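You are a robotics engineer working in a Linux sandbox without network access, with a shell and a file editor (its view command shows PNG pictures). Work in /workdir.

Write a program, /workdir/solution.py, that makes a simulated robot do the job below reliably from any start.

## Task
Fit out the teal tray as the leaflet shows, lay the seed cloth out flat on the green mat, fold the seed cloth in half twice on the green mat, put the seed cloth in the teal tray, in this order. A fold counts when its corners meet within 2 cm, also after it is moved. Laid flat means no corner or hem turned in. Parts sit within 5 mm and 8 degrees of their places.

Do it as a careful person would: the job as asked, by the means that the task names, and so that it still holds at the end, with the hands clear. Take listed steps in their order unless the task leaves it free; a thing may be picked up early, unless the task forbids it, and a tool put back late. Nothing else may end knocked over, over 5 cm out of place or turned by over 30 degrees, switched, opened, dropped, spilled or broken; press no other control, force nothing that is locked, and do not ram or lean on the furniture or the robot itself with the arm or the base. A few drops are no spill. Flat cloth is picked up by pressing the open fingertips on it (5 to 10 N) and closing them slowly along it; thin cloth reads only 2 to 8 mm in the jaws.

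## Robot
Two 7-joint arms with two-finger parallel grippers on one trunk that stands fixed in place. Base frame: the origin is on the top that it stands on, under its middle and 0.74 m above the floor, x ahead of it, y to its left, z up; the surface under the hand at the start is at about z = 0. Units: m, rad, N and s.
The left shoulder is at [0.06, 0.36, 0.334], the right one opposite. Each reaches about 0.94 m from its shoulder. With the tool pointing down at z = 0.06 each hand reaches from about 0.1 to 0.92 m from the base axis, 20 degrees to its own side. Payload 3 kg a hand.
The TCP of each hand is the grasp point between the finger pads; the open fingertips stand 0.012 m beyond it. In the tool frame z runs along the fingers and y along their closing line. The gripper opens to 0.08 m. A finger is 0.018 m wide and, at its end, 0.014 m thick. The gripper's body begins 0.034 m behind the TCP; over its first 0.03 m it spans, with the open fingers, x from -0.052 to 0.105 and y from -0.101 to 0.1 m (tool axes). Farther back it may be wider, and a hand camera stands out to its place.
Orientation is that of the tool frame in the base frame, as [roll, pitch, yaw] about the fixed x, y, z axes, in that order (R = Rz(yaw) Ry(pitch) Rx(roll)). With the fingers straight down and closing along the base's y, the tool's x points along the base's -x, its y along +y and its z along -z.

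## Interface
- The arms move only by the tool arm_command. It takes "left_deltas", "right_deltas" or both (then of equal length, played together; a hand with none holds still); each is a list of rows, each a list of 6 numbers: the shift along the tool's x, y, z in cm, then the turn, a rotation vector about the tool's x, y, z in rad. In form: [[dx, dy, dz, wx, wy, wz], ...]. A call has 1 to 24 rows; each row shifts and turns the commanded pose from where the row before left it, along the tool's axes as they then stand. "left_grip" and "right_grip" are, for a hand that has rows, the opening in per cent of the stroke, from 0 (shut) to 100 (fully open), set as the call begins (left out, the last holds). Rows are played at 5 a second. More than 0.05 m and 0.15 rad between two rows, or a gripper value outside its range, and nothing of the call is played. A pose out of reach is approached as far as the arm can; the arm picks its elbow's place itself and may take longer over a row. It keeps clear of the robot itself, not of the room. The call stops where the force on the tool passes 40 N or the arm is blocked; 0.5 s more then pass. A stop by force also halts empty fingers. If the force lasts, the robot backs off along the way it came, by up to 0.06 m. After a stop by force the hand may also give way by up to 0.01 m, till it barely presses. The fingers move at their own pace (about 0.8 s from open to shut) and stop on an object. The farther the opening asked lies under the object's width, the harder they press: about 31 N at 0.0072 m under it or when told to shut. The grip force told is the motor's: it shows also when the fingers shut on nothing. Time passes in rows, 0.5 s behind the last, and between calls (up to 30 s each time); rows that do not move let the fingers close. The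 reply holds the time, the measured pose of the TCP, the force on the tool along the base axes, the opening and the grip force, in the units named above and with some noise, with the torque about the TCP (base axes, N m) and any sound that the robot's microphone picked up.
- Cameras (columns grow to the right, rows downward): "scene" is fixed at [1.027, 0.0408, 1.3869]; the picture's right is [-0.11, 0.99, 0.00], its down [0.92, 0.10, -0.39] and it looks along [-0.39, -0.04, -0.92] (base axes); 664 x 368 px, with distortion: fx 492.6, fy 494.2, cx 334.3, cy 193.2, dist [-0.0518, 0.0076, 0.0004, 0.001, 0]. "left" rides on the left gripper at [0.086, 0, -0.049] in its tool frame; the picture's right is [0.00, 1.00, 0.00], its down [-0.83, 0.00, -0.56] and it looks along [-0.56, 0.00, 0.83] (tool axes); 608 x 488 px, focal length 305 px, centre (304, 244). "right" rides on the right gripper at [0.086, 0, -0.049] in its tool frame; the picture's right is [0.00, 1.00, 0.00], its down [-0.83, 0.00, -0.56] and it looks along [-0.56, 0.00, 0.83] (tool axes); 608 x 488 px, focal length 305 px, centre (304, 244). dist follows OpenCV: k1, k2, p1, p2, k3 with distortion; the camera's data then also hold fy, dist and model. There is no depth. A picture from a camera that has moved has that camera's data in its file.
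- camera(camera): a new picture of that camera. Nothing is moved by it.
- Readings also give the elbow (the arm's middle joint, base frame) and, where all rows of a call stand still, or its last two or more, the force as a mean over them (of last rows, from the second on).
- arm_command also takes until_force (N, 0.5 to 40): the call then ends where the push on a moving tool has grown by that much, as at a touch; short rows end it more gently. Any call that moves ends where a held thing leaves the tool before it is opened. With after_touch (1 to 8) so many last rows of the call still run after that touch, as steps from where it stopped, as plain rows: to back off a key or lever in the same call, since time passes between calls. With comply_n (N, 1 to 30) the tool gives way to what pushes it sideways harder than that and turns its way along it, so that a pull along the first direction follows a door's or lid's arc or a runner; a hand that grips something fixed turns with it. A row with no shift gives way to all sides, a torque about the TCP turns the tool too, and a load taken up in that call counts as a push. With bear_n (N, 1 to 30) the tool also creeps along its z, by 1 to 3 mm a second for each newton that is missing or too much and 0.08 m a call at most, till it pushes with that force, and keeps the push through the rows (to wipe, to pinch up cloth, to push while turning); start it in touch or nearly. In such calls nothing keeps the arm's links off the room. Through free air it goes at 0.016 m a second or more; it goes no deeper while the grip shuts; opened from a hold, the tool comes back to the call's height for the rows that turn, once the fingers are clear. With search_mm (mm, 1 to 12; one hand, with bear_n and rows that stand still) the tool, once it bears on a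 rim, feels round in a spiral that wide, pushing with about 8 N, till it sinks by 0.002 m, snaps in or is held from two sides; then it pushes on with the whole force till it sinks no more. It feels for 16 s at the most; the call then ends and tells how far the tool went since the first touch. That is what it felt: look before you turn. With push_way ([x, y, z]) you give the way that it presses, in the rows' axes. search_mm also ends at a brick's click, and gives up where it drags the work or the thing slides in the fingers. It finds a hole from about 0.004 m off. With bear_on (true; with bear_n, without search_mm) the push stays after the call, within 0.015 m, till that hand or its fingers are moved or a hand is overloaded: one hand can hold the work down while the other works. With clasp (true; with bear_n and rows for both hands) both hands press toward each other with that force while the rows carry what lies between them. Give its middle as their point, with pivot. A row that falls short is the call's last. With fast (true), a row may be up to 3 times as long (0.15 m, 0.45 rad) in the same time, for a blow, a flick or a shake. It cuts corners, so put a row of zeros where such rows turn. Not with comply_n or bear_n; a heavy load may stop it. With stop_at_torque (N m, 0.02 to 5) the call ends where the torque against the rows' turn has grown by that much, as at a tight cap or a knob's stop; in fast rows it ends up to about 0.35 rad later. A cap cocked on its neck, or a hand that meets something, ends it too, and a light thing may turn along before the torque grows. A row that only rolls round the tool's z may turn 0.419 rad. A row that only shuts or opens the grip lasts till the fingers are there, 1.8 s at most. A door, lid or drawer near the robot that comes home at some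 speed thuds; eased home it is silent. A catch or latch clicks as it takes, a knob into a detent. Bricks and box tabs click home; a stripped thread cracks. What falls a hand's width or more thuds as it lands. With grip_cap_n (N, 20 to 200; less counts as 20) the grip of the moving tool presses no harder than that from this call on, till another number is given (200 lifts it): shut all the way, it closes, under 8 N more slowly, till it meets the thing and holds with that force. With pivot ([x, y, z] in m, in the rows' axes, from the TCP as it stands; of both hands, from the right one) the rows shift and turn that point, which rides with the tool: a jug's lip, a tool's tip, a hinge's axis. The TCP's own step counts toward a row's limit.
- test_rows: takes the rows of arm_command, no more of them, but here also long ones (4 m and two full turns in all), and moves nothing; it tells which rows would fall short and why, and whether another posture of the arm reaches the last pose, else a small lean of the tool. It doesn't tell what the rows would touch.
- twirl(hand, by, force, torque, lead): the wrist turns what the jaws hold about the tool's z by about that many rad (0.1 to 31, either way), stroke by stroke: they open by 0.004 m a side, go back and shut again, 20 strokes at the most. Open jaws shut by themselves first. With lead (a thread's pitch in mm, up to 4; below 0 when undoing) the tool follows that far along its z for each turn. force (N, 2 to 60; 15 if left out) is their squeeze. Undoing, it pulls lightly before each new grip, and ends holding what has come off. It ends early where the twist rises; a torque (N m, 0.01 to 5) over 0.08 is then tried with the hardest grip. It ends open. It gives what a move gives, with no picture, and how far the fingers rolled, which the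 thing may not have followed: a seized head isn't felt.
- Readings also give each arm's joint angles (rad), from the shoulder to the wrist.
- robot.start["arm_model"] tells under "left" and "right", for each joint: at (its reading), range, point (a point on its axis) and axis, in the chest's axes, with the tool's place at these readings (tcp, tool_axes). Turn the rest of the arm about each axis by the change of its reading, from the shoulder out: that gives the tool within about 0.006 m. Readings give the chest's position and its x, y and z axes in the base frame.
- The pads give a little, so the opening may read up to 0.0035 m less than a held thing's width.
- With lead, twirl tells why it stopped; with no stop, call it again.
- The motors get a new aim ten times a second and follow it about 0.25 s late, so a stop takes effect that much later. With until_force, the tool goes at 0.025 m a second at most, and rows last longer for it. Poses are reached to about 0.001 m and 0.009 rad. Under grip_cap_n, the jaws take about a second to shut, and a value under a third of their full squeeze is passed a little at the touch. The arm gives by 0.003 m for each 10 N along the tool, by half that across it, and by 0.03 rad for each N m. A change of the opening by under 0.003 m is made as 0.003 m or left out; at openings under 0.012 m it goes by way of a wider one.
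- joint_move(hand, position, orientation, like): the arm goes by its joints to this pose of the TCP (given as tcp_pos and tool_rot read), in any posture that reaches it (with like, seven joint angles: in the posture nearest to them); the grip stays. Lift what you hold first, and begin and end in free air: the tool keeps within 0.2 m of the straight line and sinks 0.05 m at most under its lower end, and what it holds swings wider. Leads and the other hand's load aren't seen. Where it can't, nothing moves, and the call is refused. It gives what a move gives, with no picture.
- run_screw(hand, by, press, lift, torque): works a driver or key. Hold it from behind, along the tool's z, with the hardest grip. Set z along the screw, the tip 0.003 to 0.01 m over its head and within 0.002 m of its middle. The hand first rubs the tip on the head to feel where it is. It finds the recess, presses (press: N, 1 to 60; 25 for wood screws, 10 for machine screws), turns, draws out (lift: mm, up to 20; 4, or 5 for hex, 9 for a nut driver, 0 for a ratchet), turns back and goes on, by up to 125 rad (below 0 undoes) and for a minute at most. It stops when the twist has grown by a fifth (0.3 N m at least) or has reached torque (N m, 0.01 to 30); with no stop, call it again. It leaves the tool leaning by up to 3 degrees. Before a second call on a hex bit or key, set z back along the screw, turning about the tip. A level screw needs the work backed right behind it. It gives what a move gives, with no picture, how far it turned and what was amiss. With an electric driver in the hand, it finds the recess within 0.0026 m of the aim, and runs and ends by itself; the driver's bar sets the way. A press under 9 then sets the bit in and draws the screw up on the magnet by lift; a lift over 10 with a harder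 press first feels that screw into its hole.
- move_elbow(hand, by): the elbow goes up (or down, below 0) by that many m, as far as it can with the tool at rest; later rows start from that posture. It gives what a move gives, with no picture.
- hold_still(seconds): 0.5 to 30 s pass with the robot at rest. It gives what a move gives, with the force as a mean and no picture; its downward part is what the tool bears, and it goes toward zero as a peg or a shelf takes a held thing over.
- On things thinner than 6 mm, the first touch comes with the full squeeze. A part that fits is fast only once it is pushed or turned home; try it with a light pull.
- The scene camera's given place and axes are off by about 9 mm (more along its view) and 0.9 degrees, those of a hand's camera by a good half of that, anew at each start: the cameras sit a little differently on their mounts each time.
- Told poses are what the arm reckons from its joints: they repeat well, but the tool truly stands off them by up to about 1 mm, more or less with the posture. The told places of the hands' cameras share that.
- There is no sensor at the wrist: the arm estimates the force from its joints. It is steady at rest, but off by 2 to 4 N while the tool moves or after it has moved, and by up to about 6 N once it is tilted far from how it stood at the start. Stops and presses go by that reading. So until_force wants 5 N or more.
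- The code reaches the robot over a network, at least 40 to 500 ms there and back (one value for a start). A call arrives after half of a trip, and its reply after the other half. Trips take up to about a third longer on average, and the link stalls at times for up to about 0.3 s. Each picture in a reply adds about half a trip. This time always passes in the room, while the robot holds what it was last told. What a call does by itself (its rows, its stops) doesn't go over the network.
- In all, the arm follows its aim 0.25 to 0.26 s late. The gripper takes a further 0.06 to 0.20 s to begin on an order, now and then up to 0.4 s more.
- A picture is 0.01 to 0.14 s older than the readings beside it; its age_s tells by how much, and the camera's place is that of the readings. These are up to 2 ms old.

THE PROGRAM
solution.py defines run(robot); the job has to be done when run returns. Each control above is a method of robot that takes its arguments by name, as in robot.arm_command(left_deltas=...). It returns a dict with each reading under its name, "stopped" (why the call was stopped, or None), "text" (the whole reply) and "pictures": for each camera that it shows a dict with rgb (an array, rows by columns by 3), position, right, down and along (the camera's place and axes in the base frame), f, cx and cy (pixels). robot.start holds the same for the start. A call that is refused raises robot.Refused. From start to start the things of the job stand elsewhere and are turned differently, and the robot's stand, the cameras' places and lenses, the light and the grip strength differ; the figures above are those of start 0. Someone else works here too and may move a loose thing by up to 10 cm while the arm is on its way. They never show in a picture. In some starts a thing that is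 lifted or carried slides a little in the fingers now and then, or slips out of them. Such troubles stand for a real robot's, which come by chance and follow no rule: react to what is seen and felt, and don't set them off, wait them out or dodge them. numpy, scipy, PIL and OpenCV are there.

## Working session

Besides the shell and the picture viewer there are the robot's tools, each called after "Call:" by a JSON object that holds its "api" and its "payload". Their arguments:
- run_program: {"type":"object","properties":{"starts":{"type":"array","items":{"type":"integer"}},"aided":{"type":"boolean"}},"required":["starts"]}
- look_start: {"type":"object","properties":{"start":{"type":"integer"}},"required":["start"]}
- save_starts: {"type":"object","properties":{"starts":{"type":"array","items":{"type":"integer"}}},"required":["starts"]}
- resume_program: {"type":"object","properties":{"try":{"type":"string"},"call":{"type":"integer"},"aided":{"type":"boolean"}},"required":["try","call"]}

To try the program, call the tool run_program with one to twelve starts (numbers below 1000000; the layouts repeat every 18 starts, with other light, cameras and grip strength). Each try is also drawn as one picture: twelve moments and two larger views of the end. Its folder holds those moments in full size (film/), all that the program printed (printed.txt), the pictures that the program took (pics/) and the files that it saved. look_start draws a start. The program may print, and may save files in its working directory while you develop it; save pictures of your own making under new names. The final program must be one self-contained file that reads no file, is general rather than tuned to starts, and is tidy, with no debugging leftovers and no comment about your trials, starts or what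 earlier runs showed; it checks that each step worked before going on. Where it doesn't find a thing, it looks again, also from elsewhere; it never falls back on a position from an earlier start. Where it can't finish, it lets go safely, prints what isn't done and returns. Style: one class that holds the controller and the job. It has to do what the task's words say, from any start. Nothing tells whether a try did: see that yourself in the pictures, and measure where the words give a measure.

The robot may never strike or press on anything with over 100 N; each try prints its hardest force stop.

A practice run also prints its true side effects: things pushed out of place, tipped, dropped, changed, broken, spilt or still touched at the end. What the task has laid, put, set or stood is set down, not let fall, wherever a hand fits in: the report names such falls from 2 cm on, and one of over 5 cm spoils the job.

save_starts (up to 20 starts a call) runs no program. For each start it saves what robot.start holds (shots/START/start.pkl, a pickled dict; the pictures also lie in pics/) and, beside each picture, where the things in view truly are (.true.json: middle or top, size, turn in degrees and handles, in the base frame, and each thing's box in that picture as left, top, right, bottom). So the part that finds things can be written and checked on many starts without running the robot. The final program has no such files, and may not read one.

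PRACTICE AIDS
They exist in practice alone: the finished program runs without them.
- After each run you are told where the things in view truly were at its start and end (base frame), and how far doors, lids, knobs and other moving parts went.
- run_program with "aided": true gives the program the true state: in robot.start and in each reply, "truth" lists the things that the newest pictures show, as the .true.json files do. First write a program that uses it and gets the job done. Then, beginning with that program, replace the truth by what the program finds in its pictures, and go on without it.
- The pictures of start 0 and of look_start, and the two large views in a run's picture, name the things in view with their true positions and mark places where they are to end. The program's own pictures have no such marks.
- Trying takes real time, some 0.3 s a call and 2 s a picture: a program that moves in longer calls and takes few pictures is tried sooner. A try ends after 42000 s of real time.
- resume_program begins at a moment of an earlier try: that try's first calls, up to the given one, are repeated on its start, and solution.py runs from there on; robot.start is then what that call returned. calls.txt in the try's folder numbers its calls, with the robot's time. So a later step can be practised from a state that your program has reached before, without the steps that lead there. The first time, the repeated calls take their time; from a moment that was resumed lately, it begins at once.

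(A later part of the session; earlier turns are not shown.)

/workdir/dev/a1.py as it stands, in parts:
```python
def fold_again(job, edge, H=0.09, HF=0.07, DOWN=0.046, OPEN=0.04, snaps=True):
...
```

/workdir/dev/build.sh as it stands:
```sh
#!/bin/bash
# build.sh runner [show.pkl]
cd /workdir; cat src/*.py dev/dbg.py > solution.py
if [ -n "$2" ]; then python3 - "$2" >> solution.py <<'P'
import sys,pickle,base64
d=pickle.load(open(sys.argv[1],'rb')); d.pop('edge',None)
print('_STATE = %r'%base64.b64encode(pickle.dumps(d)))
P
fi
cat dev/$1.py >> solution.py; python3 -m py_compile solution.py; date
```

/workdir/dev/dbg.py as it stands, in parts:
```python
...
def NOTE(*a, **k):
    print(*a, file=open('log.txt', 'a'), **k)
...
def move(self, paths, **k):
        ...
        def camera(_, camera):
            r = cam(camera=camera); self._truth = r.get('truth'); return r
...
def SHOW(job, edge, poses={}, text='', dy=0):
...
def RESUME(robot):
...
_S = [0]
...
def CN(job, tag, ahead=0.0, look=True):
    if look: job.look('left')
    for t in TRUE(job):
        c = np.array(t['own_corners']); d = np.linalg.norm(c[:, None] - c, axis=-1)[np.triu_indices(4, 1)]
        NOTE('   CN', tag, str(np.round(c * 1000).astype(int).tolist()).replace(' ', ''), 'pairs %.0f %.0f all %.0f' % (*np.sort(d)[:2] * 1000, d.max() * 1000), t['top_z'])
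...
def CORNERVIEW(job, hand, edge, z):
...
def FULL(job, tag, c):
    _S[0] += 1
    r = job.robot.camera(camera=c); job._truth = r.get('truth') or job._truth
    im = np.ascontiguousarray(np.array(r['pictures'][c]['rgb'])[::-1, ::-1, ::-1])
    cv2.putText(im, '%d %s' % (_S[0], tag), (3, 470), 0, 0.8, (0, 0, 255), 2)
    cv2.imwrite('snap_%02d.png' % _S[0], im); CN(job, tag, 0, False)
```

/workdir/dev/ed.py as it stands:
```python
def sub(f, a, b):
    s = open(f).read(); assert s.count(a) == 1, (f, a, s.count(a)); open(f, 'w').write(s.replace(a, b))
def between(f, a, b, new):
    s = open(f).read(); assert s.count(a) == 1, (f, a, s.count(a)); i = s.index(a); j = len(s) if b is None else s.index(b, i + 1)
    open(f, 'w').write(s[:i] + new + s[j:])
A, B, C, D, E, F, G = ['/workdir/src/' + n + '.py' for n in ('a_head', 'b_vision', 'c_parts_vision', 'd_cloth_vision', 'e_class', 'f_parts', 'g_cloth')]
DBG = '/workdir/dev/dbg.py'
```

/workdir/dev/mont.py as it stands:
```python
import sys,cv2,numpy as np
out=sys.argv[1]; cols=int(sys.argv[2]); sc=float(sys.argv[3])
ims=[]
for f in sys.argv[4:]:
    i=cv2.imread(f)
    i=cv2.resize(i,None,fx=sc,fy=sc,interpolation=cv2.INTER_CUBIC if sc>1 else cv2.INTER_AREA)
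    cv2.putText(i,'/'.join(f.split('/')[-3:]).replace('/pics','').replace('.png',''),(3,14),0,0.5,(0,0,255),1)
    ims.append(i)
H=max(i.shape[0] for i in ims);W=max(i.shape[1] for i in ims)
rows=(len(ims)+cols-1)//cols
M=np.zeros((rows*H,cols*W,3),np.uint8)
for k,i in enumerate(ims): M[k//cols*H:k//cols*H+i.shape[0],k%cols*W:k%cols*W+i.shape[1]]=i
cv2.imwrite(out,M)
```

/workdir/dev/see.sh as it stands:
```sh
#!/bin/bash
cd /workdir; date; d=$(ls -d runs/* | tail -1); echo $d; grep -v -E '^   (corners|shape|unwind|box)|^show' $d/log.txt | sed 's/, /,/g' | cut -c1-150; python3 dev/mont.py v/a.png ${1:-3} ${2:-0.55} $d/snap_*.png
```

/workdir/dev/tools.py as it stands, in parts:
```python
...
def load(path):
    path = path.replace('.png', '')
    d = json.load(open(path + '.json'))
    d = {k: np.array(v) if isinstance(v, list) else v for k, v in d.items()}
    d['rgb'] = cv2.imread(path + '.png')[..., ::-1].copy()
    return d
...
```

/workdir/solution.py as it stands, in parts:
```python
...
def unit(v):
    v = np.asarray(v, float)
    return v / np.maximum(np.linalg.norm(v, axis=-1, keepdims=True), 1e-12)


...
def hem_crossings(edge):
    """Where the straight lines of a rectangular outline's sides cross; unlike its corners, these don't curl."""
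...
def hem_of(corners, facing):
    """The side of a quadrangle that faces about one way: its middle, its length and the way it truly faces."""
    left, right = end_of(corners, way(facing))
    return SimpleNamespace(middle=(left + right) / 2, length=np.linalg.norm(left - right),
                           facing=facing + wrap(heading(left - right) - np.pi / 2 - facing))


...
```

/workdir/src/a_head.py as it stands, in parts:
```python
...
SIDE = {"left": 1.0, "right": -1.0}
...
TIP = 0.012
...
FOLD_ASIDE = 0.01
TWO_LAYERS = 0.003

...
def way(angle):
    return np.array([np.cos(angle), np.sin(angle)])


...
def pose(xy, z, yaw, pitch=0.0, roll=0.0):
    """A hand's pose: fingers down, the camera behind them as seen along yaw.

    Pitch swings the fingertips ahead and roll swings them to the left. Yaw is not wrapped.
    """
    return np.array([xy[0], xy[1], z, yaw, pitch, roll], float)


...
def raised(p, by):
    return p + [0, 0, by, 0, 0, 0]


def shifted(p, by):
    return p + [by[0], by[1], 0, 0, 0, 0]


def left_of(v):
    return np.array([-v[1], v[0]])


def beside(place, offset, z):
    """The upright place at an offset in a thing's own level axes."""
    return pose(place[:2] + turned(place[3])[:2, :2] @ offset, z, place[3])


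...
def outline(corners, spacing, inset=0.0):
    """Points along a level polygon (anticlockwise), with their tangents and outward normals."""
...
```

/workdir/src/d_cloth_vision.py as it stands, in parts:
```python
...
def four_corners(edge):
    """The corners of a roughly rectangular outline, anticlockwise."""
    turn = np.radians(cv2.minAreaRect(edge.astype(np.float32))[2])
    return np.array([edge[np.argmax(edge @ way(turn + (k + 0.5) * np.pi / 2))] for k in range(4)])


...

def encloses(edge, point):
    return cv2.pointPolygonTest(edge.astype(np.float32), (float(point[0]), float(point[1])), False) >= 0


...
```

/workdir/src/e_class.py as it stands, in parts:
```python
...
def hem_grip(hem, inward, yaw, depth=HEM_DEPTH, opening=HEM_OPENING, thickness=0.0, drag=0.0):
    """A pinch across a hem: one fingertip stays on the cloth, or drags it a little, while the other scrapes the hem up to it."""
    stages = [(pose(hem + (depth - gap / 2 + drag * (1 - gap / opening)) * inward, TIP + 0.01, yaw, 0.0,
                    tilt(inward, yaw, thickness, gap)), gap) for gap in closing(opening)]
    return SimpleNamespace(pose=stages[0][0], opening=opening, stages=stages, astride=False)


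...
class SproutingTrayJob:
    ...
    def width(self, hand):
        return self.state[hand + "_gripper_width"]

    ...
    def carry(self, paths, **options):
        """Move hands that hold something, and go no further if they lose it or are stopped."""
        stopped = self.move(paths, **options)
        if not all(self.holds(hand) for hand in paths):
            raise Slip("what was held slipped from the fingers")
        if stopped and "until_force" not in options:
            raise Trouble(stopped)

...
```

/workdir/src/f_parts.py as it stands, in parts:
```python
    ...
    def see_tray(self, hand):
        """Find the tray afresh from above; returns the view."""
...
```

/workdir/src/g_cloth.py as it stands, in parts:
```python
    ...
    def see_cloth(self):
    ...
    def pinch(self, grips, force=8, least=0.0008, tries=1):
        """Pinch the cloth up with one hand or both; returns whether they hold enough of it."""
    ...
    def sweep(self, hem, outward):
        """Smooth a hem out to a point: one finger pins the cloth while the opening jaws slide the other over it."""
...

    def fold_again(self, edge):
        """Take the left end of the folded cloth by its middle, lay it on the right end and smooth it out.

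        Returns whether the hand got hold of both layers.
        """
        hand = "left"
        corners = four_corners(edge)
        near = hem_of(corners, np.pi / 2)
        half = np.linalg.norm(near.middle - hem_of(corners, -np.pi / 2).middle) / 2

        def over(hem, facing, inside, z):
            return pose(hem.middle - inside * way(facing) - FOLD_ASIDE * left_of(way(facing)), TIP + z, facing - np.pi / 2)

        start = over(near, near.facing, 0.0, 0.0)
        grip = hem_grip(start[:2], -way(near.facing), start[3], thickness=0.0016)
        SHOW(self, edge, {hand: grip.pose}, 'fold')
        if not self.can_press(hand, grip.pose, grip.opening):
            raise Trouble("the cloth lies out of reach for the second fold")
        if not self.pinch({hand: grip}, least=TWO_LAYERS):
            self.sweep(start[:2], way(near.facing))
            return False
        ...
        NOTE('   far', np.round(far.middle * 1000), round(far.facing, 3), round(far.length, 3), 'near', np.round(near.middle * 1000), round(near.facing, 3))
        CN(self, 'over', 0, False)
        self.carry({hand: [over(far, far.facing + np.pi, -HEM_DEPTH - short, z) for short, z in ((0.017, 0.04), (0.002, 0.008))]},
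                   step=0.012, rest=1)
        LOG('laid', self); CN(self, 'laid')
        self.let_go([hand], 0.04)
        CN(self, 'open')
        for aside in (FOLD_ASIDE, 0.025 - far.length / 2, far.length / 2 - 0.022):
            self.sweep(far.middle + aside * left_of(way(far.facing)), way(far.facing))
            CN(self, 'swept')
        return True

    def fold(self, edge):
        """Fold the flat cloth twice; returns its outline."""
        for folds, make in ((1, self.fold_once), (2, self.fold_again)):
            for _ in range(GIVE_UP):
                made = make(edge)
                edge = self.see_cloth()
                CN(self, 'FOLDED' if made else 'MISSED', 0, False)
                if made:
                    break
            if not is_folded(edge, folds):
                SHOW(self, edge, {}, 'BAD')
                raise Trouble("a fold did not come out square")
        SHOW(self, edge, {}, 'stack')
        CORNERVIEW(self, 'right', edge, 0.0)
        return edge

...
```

```bash
cd /workdir && cat > dev/t_shear2.py <<'E'
import sys,glob,re,numpy as np,ast,pickle
sys.path.insert(0,'.')
from solution import *
for d in sorted(sum((glob.glob('runs/%s_*'%r) for r in sys.argv[1:]),[])):
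    L=open(d+'/log.txt').read().split('\n')
    k=[i for i,l in enumerate(L) if 'CN pinched' in l]
    if not k: continue
    k=k[0]
    n=int([l for l in L[:k] if l.startswith('show')][-1].split()[1])
    s=pickle.load(open(d+'/show_%02d.pkl'%n,'rb'))
    c=np.array(s['truth'][0]['own_corners'])*1000
    get=lambda l: np.array(ast.literal_eval(re.search(r'\[\[.*?\]\]',l).group(0)),float)
    rear=np.argsort(c[:,0])[:2]; front=np.argsort(c[:,0])[2:]
    rear=rear[np.argsort(c[rear,1])]; front=front[np.argsort(c[front,1])]
    def shift(c):
        u=(c[rear[1]]-c[rear[0]]+c[front[1]]-c[front[0]])[:2]; u/=np.linalg.norm(u)
        return ((c[front]-c[rear])[:,:2]@u).mean()
    f=[l for l in L[k:] if 'CN FOLDED' in l][0]
    h=hem_crossings(s['edge']); a,b=hem_of(h,0.0),hem_of(h,np.pi); u=unit(hem_of(h,np.pi/2).middle-hem_of(h,-np.pi/2).middle)
    print(d[5:],'true flat %.0f'%shift(c),'seen %.0f'%(1000*(a.middle-b.middle)@u),'folded %.0f'%shift(get(f)), 'diag',np.round(np.linalg.norm(c[:2]-c[2:],axis=1)),'passes',n)
E
python3 dev/t_shear2.py 053 054 055; sed -n '/def see_tray/,/def see_/p;/def tray_stayed/,/^$/p;/def travel/,/^$/p;/def lower/,/^$/p' src/f_parts.py; sed -n '/def locate_tray/,/def fit_lath/p' src/c_parts_vision.py
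```

```text
053_start1 true flat -6 seen -3 folded -6 diag [430. 420.] passes 7
053_start10 true flat 5 seen 7 folded 6 diag [437. 429.] passes 5
053_start11 true flat -9 seen -2 folded -10 diag [443. 430.] passes 5
053_start14 true flat -9 seen -8 folded -2 diag [429. 442.] passes 5
053_start15 true flat 1 seen 1 folded -3 diag [440. 441.] passes 6
053_start16 true flat -6 seen -2 folded -6 diag [440. 431.] passes 8
053_start17 true flat 12 seen 2 folded 9 diag [438. 419.] passes 11
053_start2 true flat 7 seen -2 folded 5 diag [437. 426.] passes 6
053_start4 true flat -1 seen 4 folded 10 diag [437. 438.] passes 7
053_start6 true flat 9 seen 6 folded 2 diag [431. 417.] passes 12
053_start7 true flat 24 seen 10 folded 15 diag [446. 412.] passes 14
053_start8 true flat -14 seen -4 folded -14 diag [442. 423.] passes 5
054_start0 true flat 12 seen 8 folded 6 diag [443. 426.] passes 5
054_start10 true flat -11 seen -11 folded -14 diag [426. 410.] passes 7
054_start11 true flat 6 seen 3 folded -6 diag [414. 405.] passes 10
054_start13 true flat -14 seen -13 folded -9 diag [446. 426.] passes 8
054_start14 true flat -8 seen -3 folded -3 diag [427. 416.] passes 9
054_start17 true flat 15 seen 4 folded 24 diag [442. 421.] passes 6
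054_start2 true flat 5 seen -1 folded 2 diag [436. 430.] passes 8
054_start3 true flat 9 seen 7 folded 2 diag [415. 403.] passes 13
054_start5 true flat 13 seen 12 folded -1 diag [420. 438.] passes 7
055_start0 true flat -4 seen -1 folded -7 diag [436. 430.] passes 7
055_start10 true flat 3 seen 5 folded 5 diag [440. 435.] passes 13
055_start12 true flat 5 seen 7 folded 5 diag [437. 429.] passes 6
055_start17 true flat -9 seen -7 folded -3 diag [443. 431.] passes 10
055_start4 true flat -10 seen -12 folded -9 diag [442. 427.] passes 5
055_start5 true flat 4 seen 2 folded 7 diag [434. 428.] passes 8
055_start7 true flat -4 seen -3 folded -3 diag [438. 432.] passes 13
055_start8 true flat -8 seen -11 folded -2 diag [443. 432.] passes 12
055_start9 true flat 12 seen 9 folded 6 diag [446. 430.] passes 8
    def see_tray(self, hand):
        """Find the tray afresh from above; returns the view."""
        for z in (0.27, 0.37, 0.3):
            self.travel(hand, camera_pose(beside(self.tray, (-0.06, 0.0), 0.0), z, self.tray[3], -0.25))
            view = self.look(hand)
            tray = locate_tray([view], self.table())
            if tray is not None:
                moved, self.tray = np.linalg.norm((tray - self.tray)[:2]), tray
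                TRAYERR(self)
                if moved < 0.02:
                    return view
        raise Trouble("the tray was not found")

    def tray_stayed(self, hand):
    def tray_stayed(self, hand):
        """Whether the tray is still where it was seen."""
        """Whether the tray is still where it was seen."""
        tray, share = fit_tray([self.look(hand)], self.tray)
        tray, share = fit_tray([self.look(hand)], self.tray)
        NOTE('   stayed', np.round((tray - self.tray)[[0, 1, 3]] * 1000, 1), round(share, 2))
        NOTE('   stayed', np.round((tray - self.tray)[[0, 1, 3]] * 1000, 1), round(share, 2))
        ahead, aside = (tray - self.tray)[:2] @ turned(self.tray[3])[:2, :2]
        ahead, aside = (tray - self.tray)[:2] @ turned(self.tray[3])[:2, :2]
        return share > 0.3 and abs(ahead) < 0.01 and abs(aside) < 0.004
        return share > 0.3 and abs(ahead) < 0.01 and abs(aside) < 0.004


    # ------------------------------------------------------------ moving rigid things

    def rise(self, hands):
        low = {hand: raised(self.aim[hand], SAFE_HEIGHT - self.aim[hand][2]) for hand in hands
               if self.aim[hand][2] < SAFE_HEIGHT - 0.03}
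        if low:
            self.move(low, step=0.03)

    def travel(self, hand, goal):
    def travel(self, hand, goal):
        """Take one hand to a pose by a way that is clear of the table's things, and park the other."""
        """Take one hand to a pose by a way that is clear of the table's things, and park the other."""
        other, start = OTHER[hand], self.aim[hand]
        other, start = OTHER[hand], self.aim[hand]
        holding = self.width(hand) < STROKE - 0.01 and self.state[hand + "_grasp_force"] > 5
        holding = self.width(hand) < STROKE - 0.01 and self.state[hand + "_grasp_force"] > 5
        self.rise([other])
        self.rise([other])
        parked = pose((0.5, self.mat[1] + SIDE[other] * 0.53 + 0.03), 0.38, -0.3 * SIDE[other])
        parked = pose((0.5, self.mat[1] + SIDE[other] * 0.53 + 0.03), 0.38, -0.3 * SIDE[other])
        if np.linalg.norm(self.aim[other] - parked) > 0.02:
        if np.linalg.norm(self.aim[other] - parked) > 0.02:
            self.move({other: parked})
            self.move({other: parked})
        ends = [raised(p, max(SAFE_HEIGHT - p[2], 0.0)) for p in (start, goal)]
        ends = [raised(p, max(SAFE_HEIGHT - p[2], 0.0)) for p in (start, goal)]
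        path = [ends[0], *(shifted(p, (max(0.46 - p[0], 0.0), 0.0)) for p in ends), ends[1], goal]
        path = [ends[0], *(shifted(p, (max(0.46 - p[0], 0.0), 0.0)) for p in ends), ends[1], goal]
        if np.linalg.norm((goal - start)[:2]) < 0.12 and min(start[2], goal[2]) > 0.1:
        if np.linalg.norm((goal - start)[:2]) < 0.12 and min(start[2], goal[2]) > 0.1:
            path = [goal]
            path = [goal]
        path = [p for p, before in zip(path, [start] + path) if np.linalg.norm(p - before) > 1e-4] or [goal]
        path = [p for p, before in zip(path, [start] + path) if np.linalg.norm(p - before) > 1e-4] or [goal]
        (self.carry if holding else self.move)({hand: path}, step=0.035, rest=1)
        (self.carry if holding else self.move)({hand: path}, step=0.035, rest=1)
        if np.linalg.norm(self.aim[hand] - goal) > 0.004:
        if np.linalg.norm(self.aim[hand] - goal) > 0.004:
            self.move({hand: raised(self.aim[hand], max(0.2 - self.aim[hand][2], 0.0))})
            self.move({hand: raised(self.aim[hand], max(0.2 - self.aim[hand][2], 0.0))})
            self.unwind()
            self.unwind()
            self.move({hand: [ends[1], goal]}, step=0.025, rest=1)
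            self.move({hand: [ends[1], goal]}, step=0.025, rest=1)
        if np.linalg.norm(self.aim[hand] - goal) > 0.004:
        if np.linalg.norm(self.aim[hand] - goal) > 0.004:
            raise Trouble("the " + hand + " hand could not get to its place")
            raise Trouble("the " + hand + " hand could not get to its place")


    def lower(self, hand, goal, clear):
    def lower(self, hand, goal, clear):
        """Bring a hand down to a pose, feeling its way over the last stretch; returns by how much it fell short."""
        """Bring a hand down to a pose, feeling its way over the last stretch; returns by how much it fell short."""
        if self.aim[hand][2] > goal[2] + clear + 0.002 and self.move({hand: raised(goal, clear)}, step=0.02):
        if self.aim[hand][2] > goal[2] + clear + 0.002 and self.move({hand: raised(goal, clear)}, step=0.02):
            return clear
            return clear
        for _ in range(4):
        for _ in range(4):
            before = self.measured(hand)[2]
            before = self.measured(hand)[2]
            self.move({hand: goal}, step=0.004, until_force=7)
            self.move({hand: goal}, step=0.004, until_force=7)
            if self.measured(hand)[2] - goal[2] < 0.006 or before - self.measured(hand)[2] < 0.003:
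            if self.measured(hand)[2] - goal[2] < 0.006 or before - self.measured(hand)[2] < 0.003:
                break
                break
        LOG('lowered', self, [hand])
        LOG('lowered', self, [hand])
        return self.measured(hand)[2] - goal[2]
        return self.measured(hand)[2] - goal[2]


    def release(self, hand, opening):
        self.stay([hand], 1, opening=opening)
        self.move({hand: shifted(raised(self.aim[hand], 0.06), -0.06 * tool_axes(self.aim[hand])[:2, 2])}, step=0.02)

    # ------------------------------------------------------------ the laths

    def lath_grips(self, hand, lath, offsets):
        """The ways in which a hand can take a lath, the best first; an offset puts its middle ahead of the fingers."""
        grips, boxes = [], self.boxes(lath)
        jaws = ((0.046, 0.0), (0.039, 0.0), (0.032, 0.0), (0.036, 0.005), (0.036, -0.005))
        for turns, offset, (opening, aside) in product(range(-2, 3), offsets, jaws):
            place = pose(lath, lath[2], lath[3] + turns * np.pi, lath[4] * (-1) ** turns)
            p = bringing(pose((offset, aside), 0.0, 0.0), place)
            if not in_reach(hand, p):
                continue
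            tips = finger_points(p, opening)
            floor = max([0.001] + [size[2] for box, size in boxes if beyond_box(tips, box, size).min() < 0.0025])
            depth = min(p[2] - floor - 0.0015, 0.003)
            bite = depth + (0.006 if abs(lath[5]) < 0.25 else 0.003 if abs(lath[5]) < 1.0 else 0.009)
            p[2] += TIP - depth
            missed = sum(np.linalg.norm((miss - p)[:2]) < 0.012 for miss in self.misses)
            if self.room_at(p, skip=lath) > 0.008 and self.room_at(raised(p, 0.1), STROKE) > 0.008 and bite > -0.001:
                worth = 100 * bite + 10 * opening - 20 * abs(aside) - 2 * abs(offset) - 0.05 * abs(p[3] + SIDE[hand] * 0.9) - 0.4 * missed
                grips.append(SimpleNamespace(pose=p, opening=opening, bite=bite, worth=worth,
                                             held=pose((offset, 0.0), depth - TIP, 0.0)))
        return sorted(grips, key=lambda grip: -grip.worth)

    def seating_grips(self, lath):
        """The grips with which the left hand can put a lath straight into the tray."""
        grips = self.lath_grips("left", lath, (0.04,)) if abs(lath[5]) < 0.3 and abs(lath[4]) < 0.04 else []
        return [grip for grip in grips if grip.bite > 0.007 and np.linalg.norm(grip.pose[:2] - shoulder("left")) < 0.75]

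    def take_lath(self, hand, lath, grip):
        """Take a lath, after a last look at it from just above."""
        self.move({hand: self.aim[hand]}, opening=STROKE)
        self.travel(hand, raised(grip.pose, 0.1))
        view = self.look(hand)
        now, share = fit_lath([view], [yellowness(view)], lath, [0.01, 0.01, FIXED, 0.05, FIXED, FIXED], (16, 8, 4, 2))
        NOTE('   hover', hand, np.round((now - lath)[[0, 1, 3]] * 1000, 1), round(share, 2), 'bite %.1f open %.0f s %.0f' % (grip.bite * 1000, grip.opening * 1000, grip.held[0] * 1000))
        if share < 0.25 or np.linalg.norm((now - lath)[:2]) > 0.025:
            raise Trouble("the lath is no longer where it was seen")
        goal = shifted(grip.pose, now - lath) + [0, 0, 0, now[3] - lath[3], 0, 0]
        goal[:2] += (turned(now[3] - lath[3]) - np.eye(3))[:2, :2] @ (grip.pose - lath)[:2]
        self.stay([hand], 1, opening=grip.opening)
        short = self.lower(hand, goal, 0.025)
        if short < grip.bite - 0.0015:
            self.stay([hand], 1, opening=0.0)
            LOG('shut', self, [hand])
            self.move({hand: raised(self.aim[hand], 0.008)}, step=0.004)
            if 0.008 < self.width(hand) < 0.029:
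                self.laths = [other for other in self.laths if other is not lath]
                self.carry({hand: raised(self.aim[hand], 0.06)}, step=0.02)
                LOG('lifted', self, [hand])
                return grip.held - [0, 0, max(short, 0.0), 0, 0, 0]
        self.misses.append(grip.pose)
        self.release(hand, grip.opening)
        raise Trouble("a lath could not be taken")

    def free_place(self, hand, held):
        """Where on the mat a hand can lay its lath for the left hand."""
        places = np.array([pose(self.mat[:2] + [x, y], LATH[2] / 2, yaw)
                           for x, y, yaw in product(*[np.arange(-0.165, 0.17, 0.015)] * 2, np.pi / 4 * np.arange(-4, 5))])
        along, across = (places[:, None, :2] + np.linspace(-0.109, 0.109, 9)[:, None] * way(places[:, 3] + turn).T[:, None]
                         for turn in (0.0, np.pi / 2))
        own, hands = (sample(self.clearance, (spots - self.table()[0, 0])[..., ::-1] / 0.004, 1.0) for spots in (along, across))
        worth = (np.minimum(own.min(1), 0.07) + 0.01 * np.minimum(hands / 0.02, 1).sum(1)
                 - 0.003 * np.abs(places[:, 3] - self.aim[hand][3]) - 0.1 * np.abs(places[:, 1] - self.mat[1] - 0.08))
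        for k in np.argsort(-worth):
            if (own[k].min() < 0.02 or np.abs(along[k] - self.mat[:2]).max() > self.mat[3] / 2 - 0.03
                    or any(beyond_box(along[k], box, size).min() < 0.05 for box, size in self.boxes())):
                continue
            p = bringing(held, places[k])
            if in_reach(hand, p) and self.room_at(p) > 0.003 and self.seating_grips(places[k]):
                return places[k]
        raise Trouble("there is no room on the mat for a lath")

    def lay_lath(self, hand, held):
        """Lay a held lath flat on the mat; returns its place. One that is held on edge is then tipped over."""
        place = self.free_place(hand, held)
        goal = bringing(held, place)
        NOTE('   stage', np.round(place, 3), np.round(goal, 3))
        if self.width(hand) > 0.017:
            self.travel(hand, raised(goal, 0.1))
            self.lower(hand, raised(goal, -0.002), 0.018)
        else:
            side = left_of(way(goal[3])) * np.sign(cross(way(goal[3]), self.mat[:2] - goal[:2]) or 1.0)
            goal = shifted(goal, -0.018 * side)
            self.travel(hand, raised(goal, 0.1))
            self.lower(hand, raised(goal, 0.004), 0.018)
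            self.stay([hand], 1, opening=0.05)
            start = pose(goal, TIP + 0.018, goal[3])
            self.move({hand: [start, shifted(start, 0.036 * side)]}, step=0.006, rest=1)
        self.release(hand, 0.05)
        return place

    def lath_in_hand(self, hand, held):
        """How a lath lies in a hand, seen against the mat, or None if its end is out of sight."""
        self.carry({hand: shifted(self.aim[hand], -0.2 * left_of(way(self.tray[3])))}, rest=1)
        view = seen_from_hand(self.look(hand), self.measured(hand))
        image = yellowness(view)
        points = np.linspace([-0.095, 0, 0], [-0.03, 0, 0], 131) + [0, 0, held[2]]
        yellow = sample(image, project(view, points)[None])[0] > 0.3
        if yellow[:12].any() or not yellow.any():
            return None
        guess = held + [points[yellow.argmax(), 0] + LATH[0] / 2 - held[0], 0, 0, 0, 0, 0]
        now, share = fit_lath([view], [image], guess, [0.01, 0.001, 0.002, FIXED, 0.05, FIXED], (24, 10, 5, 3), LATH - [0.001, 0.0013, 0.001])
        NOTE('   in hand', np.round(now * 1000, 1), round(share, 2), round(held[2] * 1000, 1))
        return now * [1, 0, 1, 0, 1, 0] if share > 0.4 else None

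    def seat_lath(self, held, slot):
        """Lower the left hand's lath into a slot."""
        hand = "left"
        for _ in range(3):
            self.see_tray(hand)
            now = self.lath_in_hand(hand, held)
            if now is None:
                break
            goal = bringing(now, self.seat(slot))
            self.carry({hand: [raised(goal, 0.12), raised(goal, 0.07)]}, step=0.03, rest=1)
            if self.tray_stayed(hand):
                short = self.lower(hand, raised(goal, -0.003), 0.04) - 0.003
                NOTE('   short %.1f' % (short * 1000))
                if short < 0.005 and self.holds(hand):
                    self.release(hand, 0.031)
                    return
            self.carry({hand: raised(self.aim[hand], 0.05)}, step=0.02)
        self.lay_lath(hand, held)

    def bring_lath(self, loose, slot):
        """Bring the handiest of the loose laths into a slot, by way of the mat if need be."""
        direct = [(grip.worth, lath, grip) for lath in loose for grip in self.seating_grips(lath)[:1]]
        if not direct:
            options = [(grip.worth - 2 * np.linalg.norm(lath[:2] - self.mat[:2]) - np.linalg.norm(lath[:2] - shoulder(hand)), hand, lath, grip)
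                       for lath in loose for hand in HANDS for grip in self.lath_grips(hand, lath, np.arange(-0.09, 0.091, 0.015))[:1]]
            if not options:
                raise Trouble("no loose lath can be reached")
            _, hand, lath, grip = max(options, key=lambda option: option[0])
            lath = self.lay_lath(hand, self.take_lath(hand, lath, grip))
            direct = [(0.0, lath, self.seating_grips(lath)[0])]
        _, lath, grip = max(direct, key=lambda option: option[0])
        held = self.take_lath("left", lath, grip)
        if self.width("left") > 0.019:
            self.seat_lath(held, slot)
        else:
            self.lay_lath("left", held)

    def fit_laths(self):
        """Fill the tray's four slots."""
        failures = 0
        for _ in range(ROUNDS):
            self.look_round(0.07 * (failures % 3))
            try:
                if self.tray is None:
                    raise Trouble("the tray was not found")
                self.label = None if self.board is None else beside(self.board, HOLDER, BOARD[2] + PLATE_HEIGHT)
                slots = [slot_of(lath, self.tray) for lath in self.laths]
                empty = [slot for slot in SLOTS if slot not in slots]
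                if not empty:
                    return
                self.bring_lath([lath for lath, slot in zip(self.laths, slots) if slot is None], empty[0])
                failures = 0
            except Trouble as trouble:
                NOTE('TROUBLE', trouble)
                failures += 1
                if failures > GIVE_UP: raise
        raise Trouble("the laths are not all in their slots")

    # ------------------------------------------------------------ the label

    def see_label(self, hand, label, lean, height):
def locate_tray(views, grid):
    """The tray's place, or None."""
    votes = [np.where(yellowness(view) > 0.3, np.nan, 2 * ramp(tealness(view), 0.2, 0.5) - 1) for view in views]
    score, guess = find_box({TRAY[2] / 2: mean_map(views, votes, grid, 0.025)}, grid, TRAY, 45)
    place, share = fit_tray(views, guess)
    return place if score > -0.45 and share > 0.4 else None


def locate_pocket(view, tray):
    """The middle of the pocket's dark slot, or None if it is not about where the tray has it."""
    cells = table_grid((-0.0065, -0.0125), (0.0065, 0.0125), 0.00025)
    spots = tray[:2] + (POCKET + cells) @ turned(tray[3])[:2, :2].T
    green = sample(np.ascontiguousarray(view.rgb[..., 1]), project(view, at(spots, POCKET_THROAT)))
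    light = cv2.blur(green, (57, 11))[5:-5, 28:-28]
    if light.min() > 0.6 * np.median(green):
        return None
    return spots[5:-5, 28:-28].reshape(-1, 2)[light.argmin()]


def locate_board(views, grid):
    """The place of the board that the parts come on, or None."""
    images = [brownness(view) for view in views]
    score, guess = find_box({BOARD[2] / 2: mean_map(views, images, grid, BOARD[2])}, grid, BOARD, 90)
    place, _ = fit_thing(lambda eye: box_edges(eye, BOARD, 0.01), views, images, guess,
                         [0.005, 0.005, FIXED, 0.03, FIXED, FIXED], (8, 3), 0.2)
    return place if score > 0.5 else None


def locate_laths(views, grid, allowed, seats):
    """The places of up to four laths, the clearest first; seats are places where they may well be."""
    images = [yellowness(view) for view in views]
    maps = {z: allowed * mean_map(views, [ramp(image, 0.3, 0.45) for image in images], grid, z) for z in (0.008, 0.022, 0.036)}
    laths = []
    for _ in range(4):
        score, guess = find_box(maps, grid, LATH, 90)
        if score < 0.22:
            break
        fits = [fit_lath(views, images, seat, [0.003, 0.003, 0.002, 0.02, 0.02, 0.1], (5, 3, 2))
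                for seat in seats if np.linalg.norm((seat - guess)[:2]) < 0.02]
        if not fits or fits[0][1] < 0.5:
            fits += [fit_lath(views, images, [*guess[:5], roll], [0.01, 0.01, 0.008, 0.05, 0.06, 0.3])
                     for roll in (0.0, -0.7, 0.7, np.pi / 2)]
        place, share = max(fits, key=lambda fit: fit[1] - 0.06 * abs(np.sin(fit[0][5])))
        if share > 0.3:
            place[2] = max(place[2] + 0.001, np.abs(turned(*place[3:])[2, 1:]) @ LATH[1:] / 2)
            laths.append(np.append(place[:5], wrap(place[5], np.pi)))
        left = 1 - covered(grid - guess[:2], guess[3], LATH + 0.022, 0.004)
        maps = {z: level * left for z, level in maps.items()}
    return laths


def lath_ends(lath):
    return lath[:3] + np.outer([-1, 1], turned(*lath[3:])[:, 0]) * LATH[0] / 2


def slot_of(lath, tray):
    """The slot that a lath sits in, or None."""
    ends = (lath_ends(lath) - at(tray, TRAY_FLOOR + LATH[2] / 2)) @ turned(tray[3])
    slot = min(SLOTS, key=lambda across: abs(across - ends[:, 1].mean()))
    seated = np.abs(ends[:, 1] - slot).max() < 0.004 and abs(ends[:, 0].mean()) < 0.008 and ends[:, 2].max() < 0.009
    return slot if seated and abs(lath[5]) < 0.5 else None
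```

```bash
cd /workdir && cp -r src dev/old/src_061 && python3 - <<'E'
import sys; sys.path.insert(0,'dev')
from ed import *
sub(G,'''    def fold_again(self, edge):
        """Take the left end of the folded cloth by its middle, lay it on the right end and smooth it out.

        Returns whether the hand got hold of both layers.
        """
        hand = "left"
        corners = four_corners(edge)
        near = hem_of(corners, np.pi / 2)
        half = np.linalg.norm(near.middle - hem_of(corners, -np.pi / 2).middle) / 2

        def over(hem, facing, inside, z):
            return pose(hem.middle - inside * way(facing) - FOLD_ASIDE * left_of(way(facing)), TIP + z, facing - np.pi / 2)
''','''    def fold_again(self, edge, hand):
        """Take a hand's end of the folded cloth by its middle, lay it on the other end and smooth it out.

        Returns whether the hand got hold of both layers.
        """
        side, corners = SIDE[hand], four_corners(edge)
        near = hem_of(corners, side * np.pi / 2)
        half = np.linalg.norm(near.middle - hem_of(corners, -side * np.pi / 2).middle) / 2

        def over(hem, facing, inside, z):
            ahead = facing - side * np.pi / 2
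            return pose(hem.middle - inside * way(facing) + FOLD_ASIDE * way(ahead), TIP + z, ahead)
''')
sub(G,"self.sweep(far.middle + aside * left_of(way(far.facing)), way(far.facing))","self.sweep(far.middle + side * aside * left_of(way(far.facing)), way(far.facing))")
sub(G,'''        """Fold the flat cloth twice; returns its outline."""
        for folds, make in ((1, self.fold_once), (2, self.fold_again)):
''','''        """Fold the flat cloth twice; returns its outline.

        A cloth that is out of square has its lower layer standing out at one end after the first fold.
        That end is turned over, since the lower layer has the longer way round the second fold.
        """
        hand = "right" if skew_of(edge) > 0 else "left"
        NOTE('   skew %.1f' % (1000 * skew_of(edge)), hand)
        for folds, make in ((1, self.fold_once), (2, lambda half: self.fold_again(half, hand))):
''')
sub(G,"        CORNERVIEW(self, 'right', edge, 0.0)\n","")
sub(D,'''def encloses(edge, point):''','''def skew_of(edge):
    """How far the front hem of a flat cloth lies to the left of its rear hem."""
    front, left, rear, right = (hem_of(hem_crossings(edge), k * np.pi / 2).middle for k in range(4))
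    return (front - rear) @ unit(left - right)


def encloses(edge, point):''')
sub(A,"TWO_LAYERS = 0.003","TWO_LAYERS = 0.002")
E
cat > dev/stow.py <<'E'

def CROP(job, tag, c):
    _S[0] += 1
    r = job.robot.camera(camera=c); job._truth = r.get('truth') or job._truth
    im = cv2.resize(np.ascontiguousarray(np.array(r['pictures'][c]['rgb'])[::-1, ::-1, ::-1][10:254, 152:456]), (608, 488))
    cv2.putText(im, '%d %s' % (_S[0], tag), (3, 470), 0, 1.0, (0, 0, 255), 2)
    cv2.imwrite('snap_%02d.png' % _S[0], im); CN(job, tag, 0, False)
def SCENE(job, tag, dy=0.15):
    _S[0] += 1
    r = job.robot.camera(camera='scene'); job._truth = r.get('truth') or job._truth
    u = int(334 + (job.mat[1] + dy) * 335)
    im = cv2.resize(np.ascontiguousarray(np.array(r['pictures']['scene']['rgb'])[..., ::-1][135:295, u - 100:u + 100]), (608, 488), interpolation=cv2.INTER_CUBIC)
    cv2.putText(im, '%d %s' % (_S[0], tag), (3, 470), 0, 1.0, (0, 0, 255), 2)
    cv2.imwrite('snap_%02d.png' % _S[0], im); CN(job, tag, 0, False)
def stow(job, depth=0.05, opening=0.06, thick=0.004, drag=0.004, snaps=True):
    hand = 'left'
    shot = (lambda tag: SCENE(job, tag)) if snaps else (lambda tag: CN(job, tag))
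    job.see_tray(hand)
    edge = job.see_cloth()
    back = hem_of(hem_crossings(edge), np.pi); out = way(back.facing)
    grip = hem_grip(back.middle, -out, back.facing - 1.5 * np.pi, depth, opening, thick, drag)
    if not job.pinch({hand: grip}, 8): return
    if snaps: CROP(job, 'grip %.1f' % (job.width(hand) * 1000), hand)
    yaw = max(job.tray[3], -0.12) - np.pi
    def in_tray(across, z):
        return pose(beside(job.tray, (0.004, across), 0.0), TIP + z, yaw)
    start, end = raised(job.aim[hand], 0.035), in_tray(-0.17, 0.055)
    def pivot(p): return p[:2] + 0.08 * way(p[3] + np.pi / 2)
    path = [shifted(p, c - pivot(p)) for p, c in zip(np.linspace(start, end, 13), np.linspace(pivot(start), pivot(end), 13))]
    job.carry({hand: path[:7]}, step=0.015); shot('half')
    job.carry({hand: path[7:]}, step=0.015); shot('turned')
    job.carry({hand: [in_tray(-0.08, 0.06)]}, step=0.015, rest=1); shot('rim')
    job.carry({hand: [in_tray(0.0, 0.045), in_tray(0.082 - depth + 0.008, 0.036)]}, step=0.015, rest=1); shot('in')
    if snaps: FULL(job, 'in', hand)
    job.move({hand: in_tray(0.082 - depth + 0.03, 0.036)}, step=0.008, opening=0.05, rest=1)
    if snaps: FULL(job, 'opened', hand)
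    job.move({hand: raised(job.aim[hand], 0.12)}); shot('END')
    if snaps: FULL(job, 'END', hand)
E
cat > dev/a1_run.py <<'E'

def run(robot):
    job = RESUME(robot)
    try:
        job.fold_again(job.see_cloth(), 'right')
        edge = job.see_cloth(); SHOW(job, edge); SCENE(job, 'FOLDED')
        stow(job)
    except Trouble as e:
        NOTE('TROUBLE', e)
E
cat dev/stow.py dev/a1_run.py > dev/a1.py; dev/build.sh a1 runs/055_start9/show_09.pkl
```

```text
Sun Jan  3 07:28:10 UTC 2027
```

Call:
{"api": "resume_program", "payload": {"try": "055_start9", "call": 395, "aided": true}}

```text
start 9: the program ran to its end; ended at 771 s after 86 calls; force stops 0; side effects: none; picture: runs/062_start9/film.png
truly, at the start (base frame, m): teal tray middle [0.514, 0.329, 0.016], turned 95.0 degrees; bamboo lath middle [0.581, -0.47, 0.011], turned -138.0 degrees; bamboo lath middle [0.539, -0.342, 0.022], turned 90.0 degrees; bamboo lath middle [0.539, -0.288, 0.022], turned 90.0 degrees; bamboo lath middle [0.509, -0.213, 0.016], turned 76.0 degrees; white seed label middle [0.37, -0.286, 0.049], turned 90.0 degrees; seed cloth middle [0.452, -0.017, 0.021], its own corners [[0.558, -0.043, 0.018], [0.473, -0.025, 0.001], [0.359, -0.014, 0.001], [0.484, -0.042, 0.034]], 17% lying open; green mat top [0.51, 0.005, 0.0], turned 90.0 degrees; teal tray top [0.521, 0.33, 0.016], turned 95.0 degrees; parts board middle [0.509, -0.315, 0.014], turned 90.0 degrees; leaflet middle [0.163, -0.013, 0.133], turned 91.0 degrees
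truly, at the end (base frame, m): teal tray middle [0.514, 0.329, 0.016], turned 95.0 degrees; bamboo lath middle [0.528, 0.253, 0.01], turned -85.0 degrees; bamboo lath middle [0.524, 0.304, 0.01], turned 95.0 degrees; bamboo lath middle [0.518, 0.356, 0.01], turned 95.0 degrees; bamboo lath middle [0.511, 0.407, 0.01], turned 96.0 degrees; white seed label middle [0.399, 0.318, 0.053], turned 94.0 degrees; seed cloth middle [0.545, 0.287, 0.026], its own corners [[0.602, 0.288, 0.019], [0.628, 0.189, 0.005], [0.627, 0.187, 0.001], [0.599, 0.236, 0.017]], 28% lying open; green mat top [0.51, 0.005, 0.0], turned 90.0 degrees; teal tray top [0.521, 0.33, 0.016], turned 95.0 degrees; parts board middle [0.509, -0.315, 0.014], turned 90.0 degrees
```

```bash
cd /workdir && dev/see.sh 5 0.6 | grep -v -E "pressed|swept  |pinch  "
```

```text
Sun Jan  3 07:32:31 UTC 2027
runs/062_start9
 683.0 lifted    l [461 384 300] F[0 0 1] w80.0 g0 | r [ 545 -121   24] F[0 1 0] w2.6 g41 |  rt34
   CN pinched [[599,-146,25],[616,160,1],[616,165,9],[602,-144,28]] pairs 5 9 all 312 0.031
   far [543. 164.] -4.669 0.157 near [ 536. -154.] -1.599
   CN over [[612,83,94],[616,160,1],[616,165,9],[616,96,83]] pairs 9 17 all 121 0.098
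 690.2 laid      l [461 384 300] F[0 0 1] w80.0 g0 | r [555 128  19] F[ 0 -1  1] w2.6 g42 |  rt56
   CN laid [[607,131,37],[612,167,1],[612,171,12],[594,163,14]] pairs 12 20 all 51 0.037
   CN open [[607,152,6],[613,166,1],[613,173,5],[597,165,8]] pairs 8 16 all 22 0.028
   CN swept [[618,146,6],[614,162,1],[614,168,3],[606,160,7]] pairs 6 10 all 23 0.021
   CN swept [[618,142,6],[613,159,1],[613,165,3],[606,157,7]] pairs 6 9 all 24 0.022
   CN swept [[620,141,6],[614,157,1],[614,163,3],[608,155,7]] pairs 6 9 all 23 0.022
   CN FOLDED [[620,141,6],[614,157,1],[614,163,3],[608,155,7]] pairs 6 9 all 23 0.022
   tray [520.8 330.5] 5.3 ([0.521,0.33,0.016],95.0)
 755.3 lifted    l [513  77  28] F[ 1 -1  0] w2.3 g41 | r [ 459 -374  300] F[ 1  2 -1] w80.0 g0 |  rt173
   CN grip 2.3 [[621,146,7],[642,153,1],[643,160,3],[637,152,6]] pairs 7 7 all 26 0.033
   CN half [[622,142,7],[645,138,1],[648,143,3],[635,143,7]] pairs 6 13 all 26 0.071
   CN turned [[638,136,8],[645,137,1],[648,143,3],[646,140,7]] pairs 5 7 all 13 0.073
   CN rim [[617,173,5],[644,138,1],[646,144,4],[631,161,5]] pairs 7 18 all 44 0.078
   CN in [[606,279,18],[633,179,6],[633,179,1],[604,228,17]] pairs 5 51 all 105 0.057
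   CN in [[606,279,18],[633,179,6],[633,179,1],[604,228,17]] pairs 5 51 all 105 0.057
   CN opened [[602,288,19],[628,189,5],[627,187,1],[599,236,17]] pairs 5 52 all 106 0.061
   CN END [[602,288,19],[628,189,5],[627,187,1],[599,236,17]] pairs 5 52 all 106 0.059
   CN END [[602,288,19],[628,189,5],[627,187,1],[599,236,17]] pairs 5 52 all 106 0.059
```

View /workdir/v/a.png

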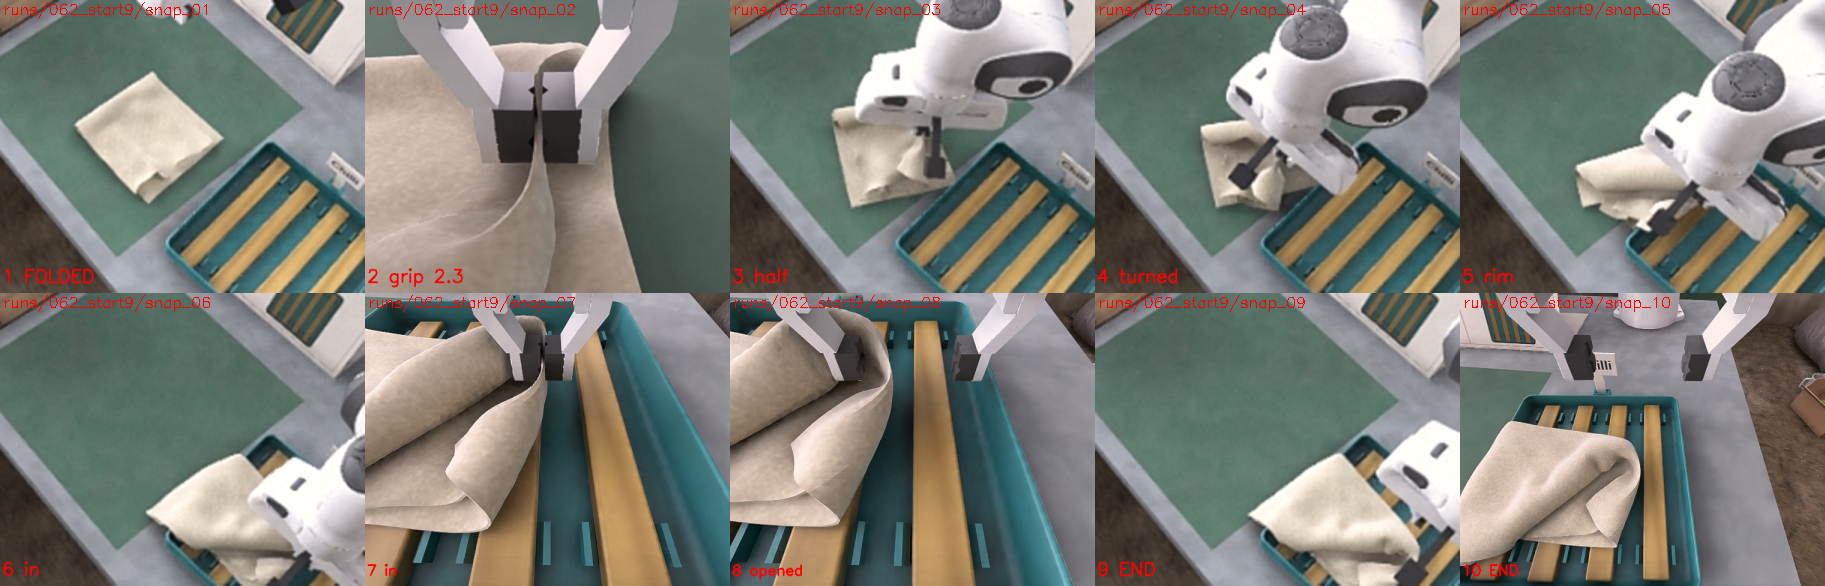

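```bash
cd /workdir && ls runs/062_start9/pics | grep png | tr '\n' ' '; grep -E "pressed|swept  " runs/062_start9/log.txt | cut -c1-100; python3 - <<'E'
import cv2,numpy as np,glob
a=cv2.imread('runs/062_start9/show_01.png')[140:380,210:450]
fs=sorted(glob.glob('runs/062_start9/pics/*_right.png'))
cv2.imwrite('v/a.png',np.hstack([cv2.resize(a,(488,488),interpolation=cv2.INTER_CUBIC),cv2.imread(fs[1])[::-1,::-1]]))
E
```

```text
447_left.png 448_right.png 459_left.png 461_right.png 463_left.png 466_left.png 476_left.png 485_left.png 494_left.png 496_left.png 497_right.png 498_scene.png 501_left.png 503_left.png 504_right.png 517_left.png 519_scene.png 521_scene.png 523_scene.png 525_scene.png 526_left.png 528_left.png 530_scene.png 531_left.png  675.2 pressed   l [461 384 300] F[0 0 1] w80.0 g0 | r [ 548 -142   13] F[1 0 4] w43.8 g0 |  rt11
 698.3 pressed   l [461 384 300] F[0 1 1] w80.0 g0 | r [558  81  16] F[-1  1  3] w0.0 g32 |  rt71
 701.6 swept     r [555 119  16] F[ 1 -1  8] w80.0 g0 |  rt81
 708.4 pressed   l [461 384 300] F[0 1 1] w80.0 g0 | r [495  77  16] F[1 0 3] w0.0 g32 |  rt91
 711.6 swept     r [491 115  16] F[ 0 -3  6] w80.0 g0 |  rt100
 718.5 pressed   l [461 384 300] F[-1  1  2] w80.0 g0 | r [604  82  17] F[-1 -1  4] w0.0 g30 |  rt11
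 721.6 swept     r [601 121  18] F[1 0 3] w80.0 g0 |  rt121
 745.2 pressed   l [480  74  14] F[-2  1  5] w60.3 g1 | r [ 459 -374  300] F[ 1  2 -1] w80.0 g0 |  r
```

View /workdir/v/a.png

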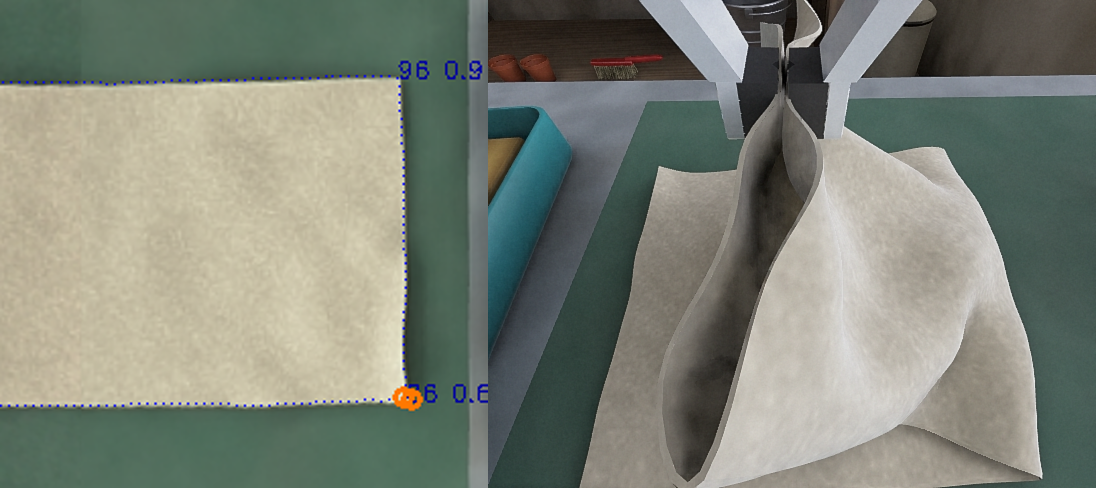

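```bash
cd /workdir && python3 - <<'E'
import cv2,numpy as np,glob
d='runs/062_start9/'
a=cv2.imread(d+'show_02.png')[140:380,210:450]
b=cv2.imread(d+'pics/496_left.png')[::-1,::-1][230:430,200:400]
c=cv2.imread(d+'pics/501_left.png')[::-1,::-1][100:400,308:]
cv2.imwrite('v/a.png',np.hstack([cv2.resize(x,(560,560),interpolation=cv2.INTER_CUBIC) for x in (a,b,c)]))
E
```

```text
(no output)
```

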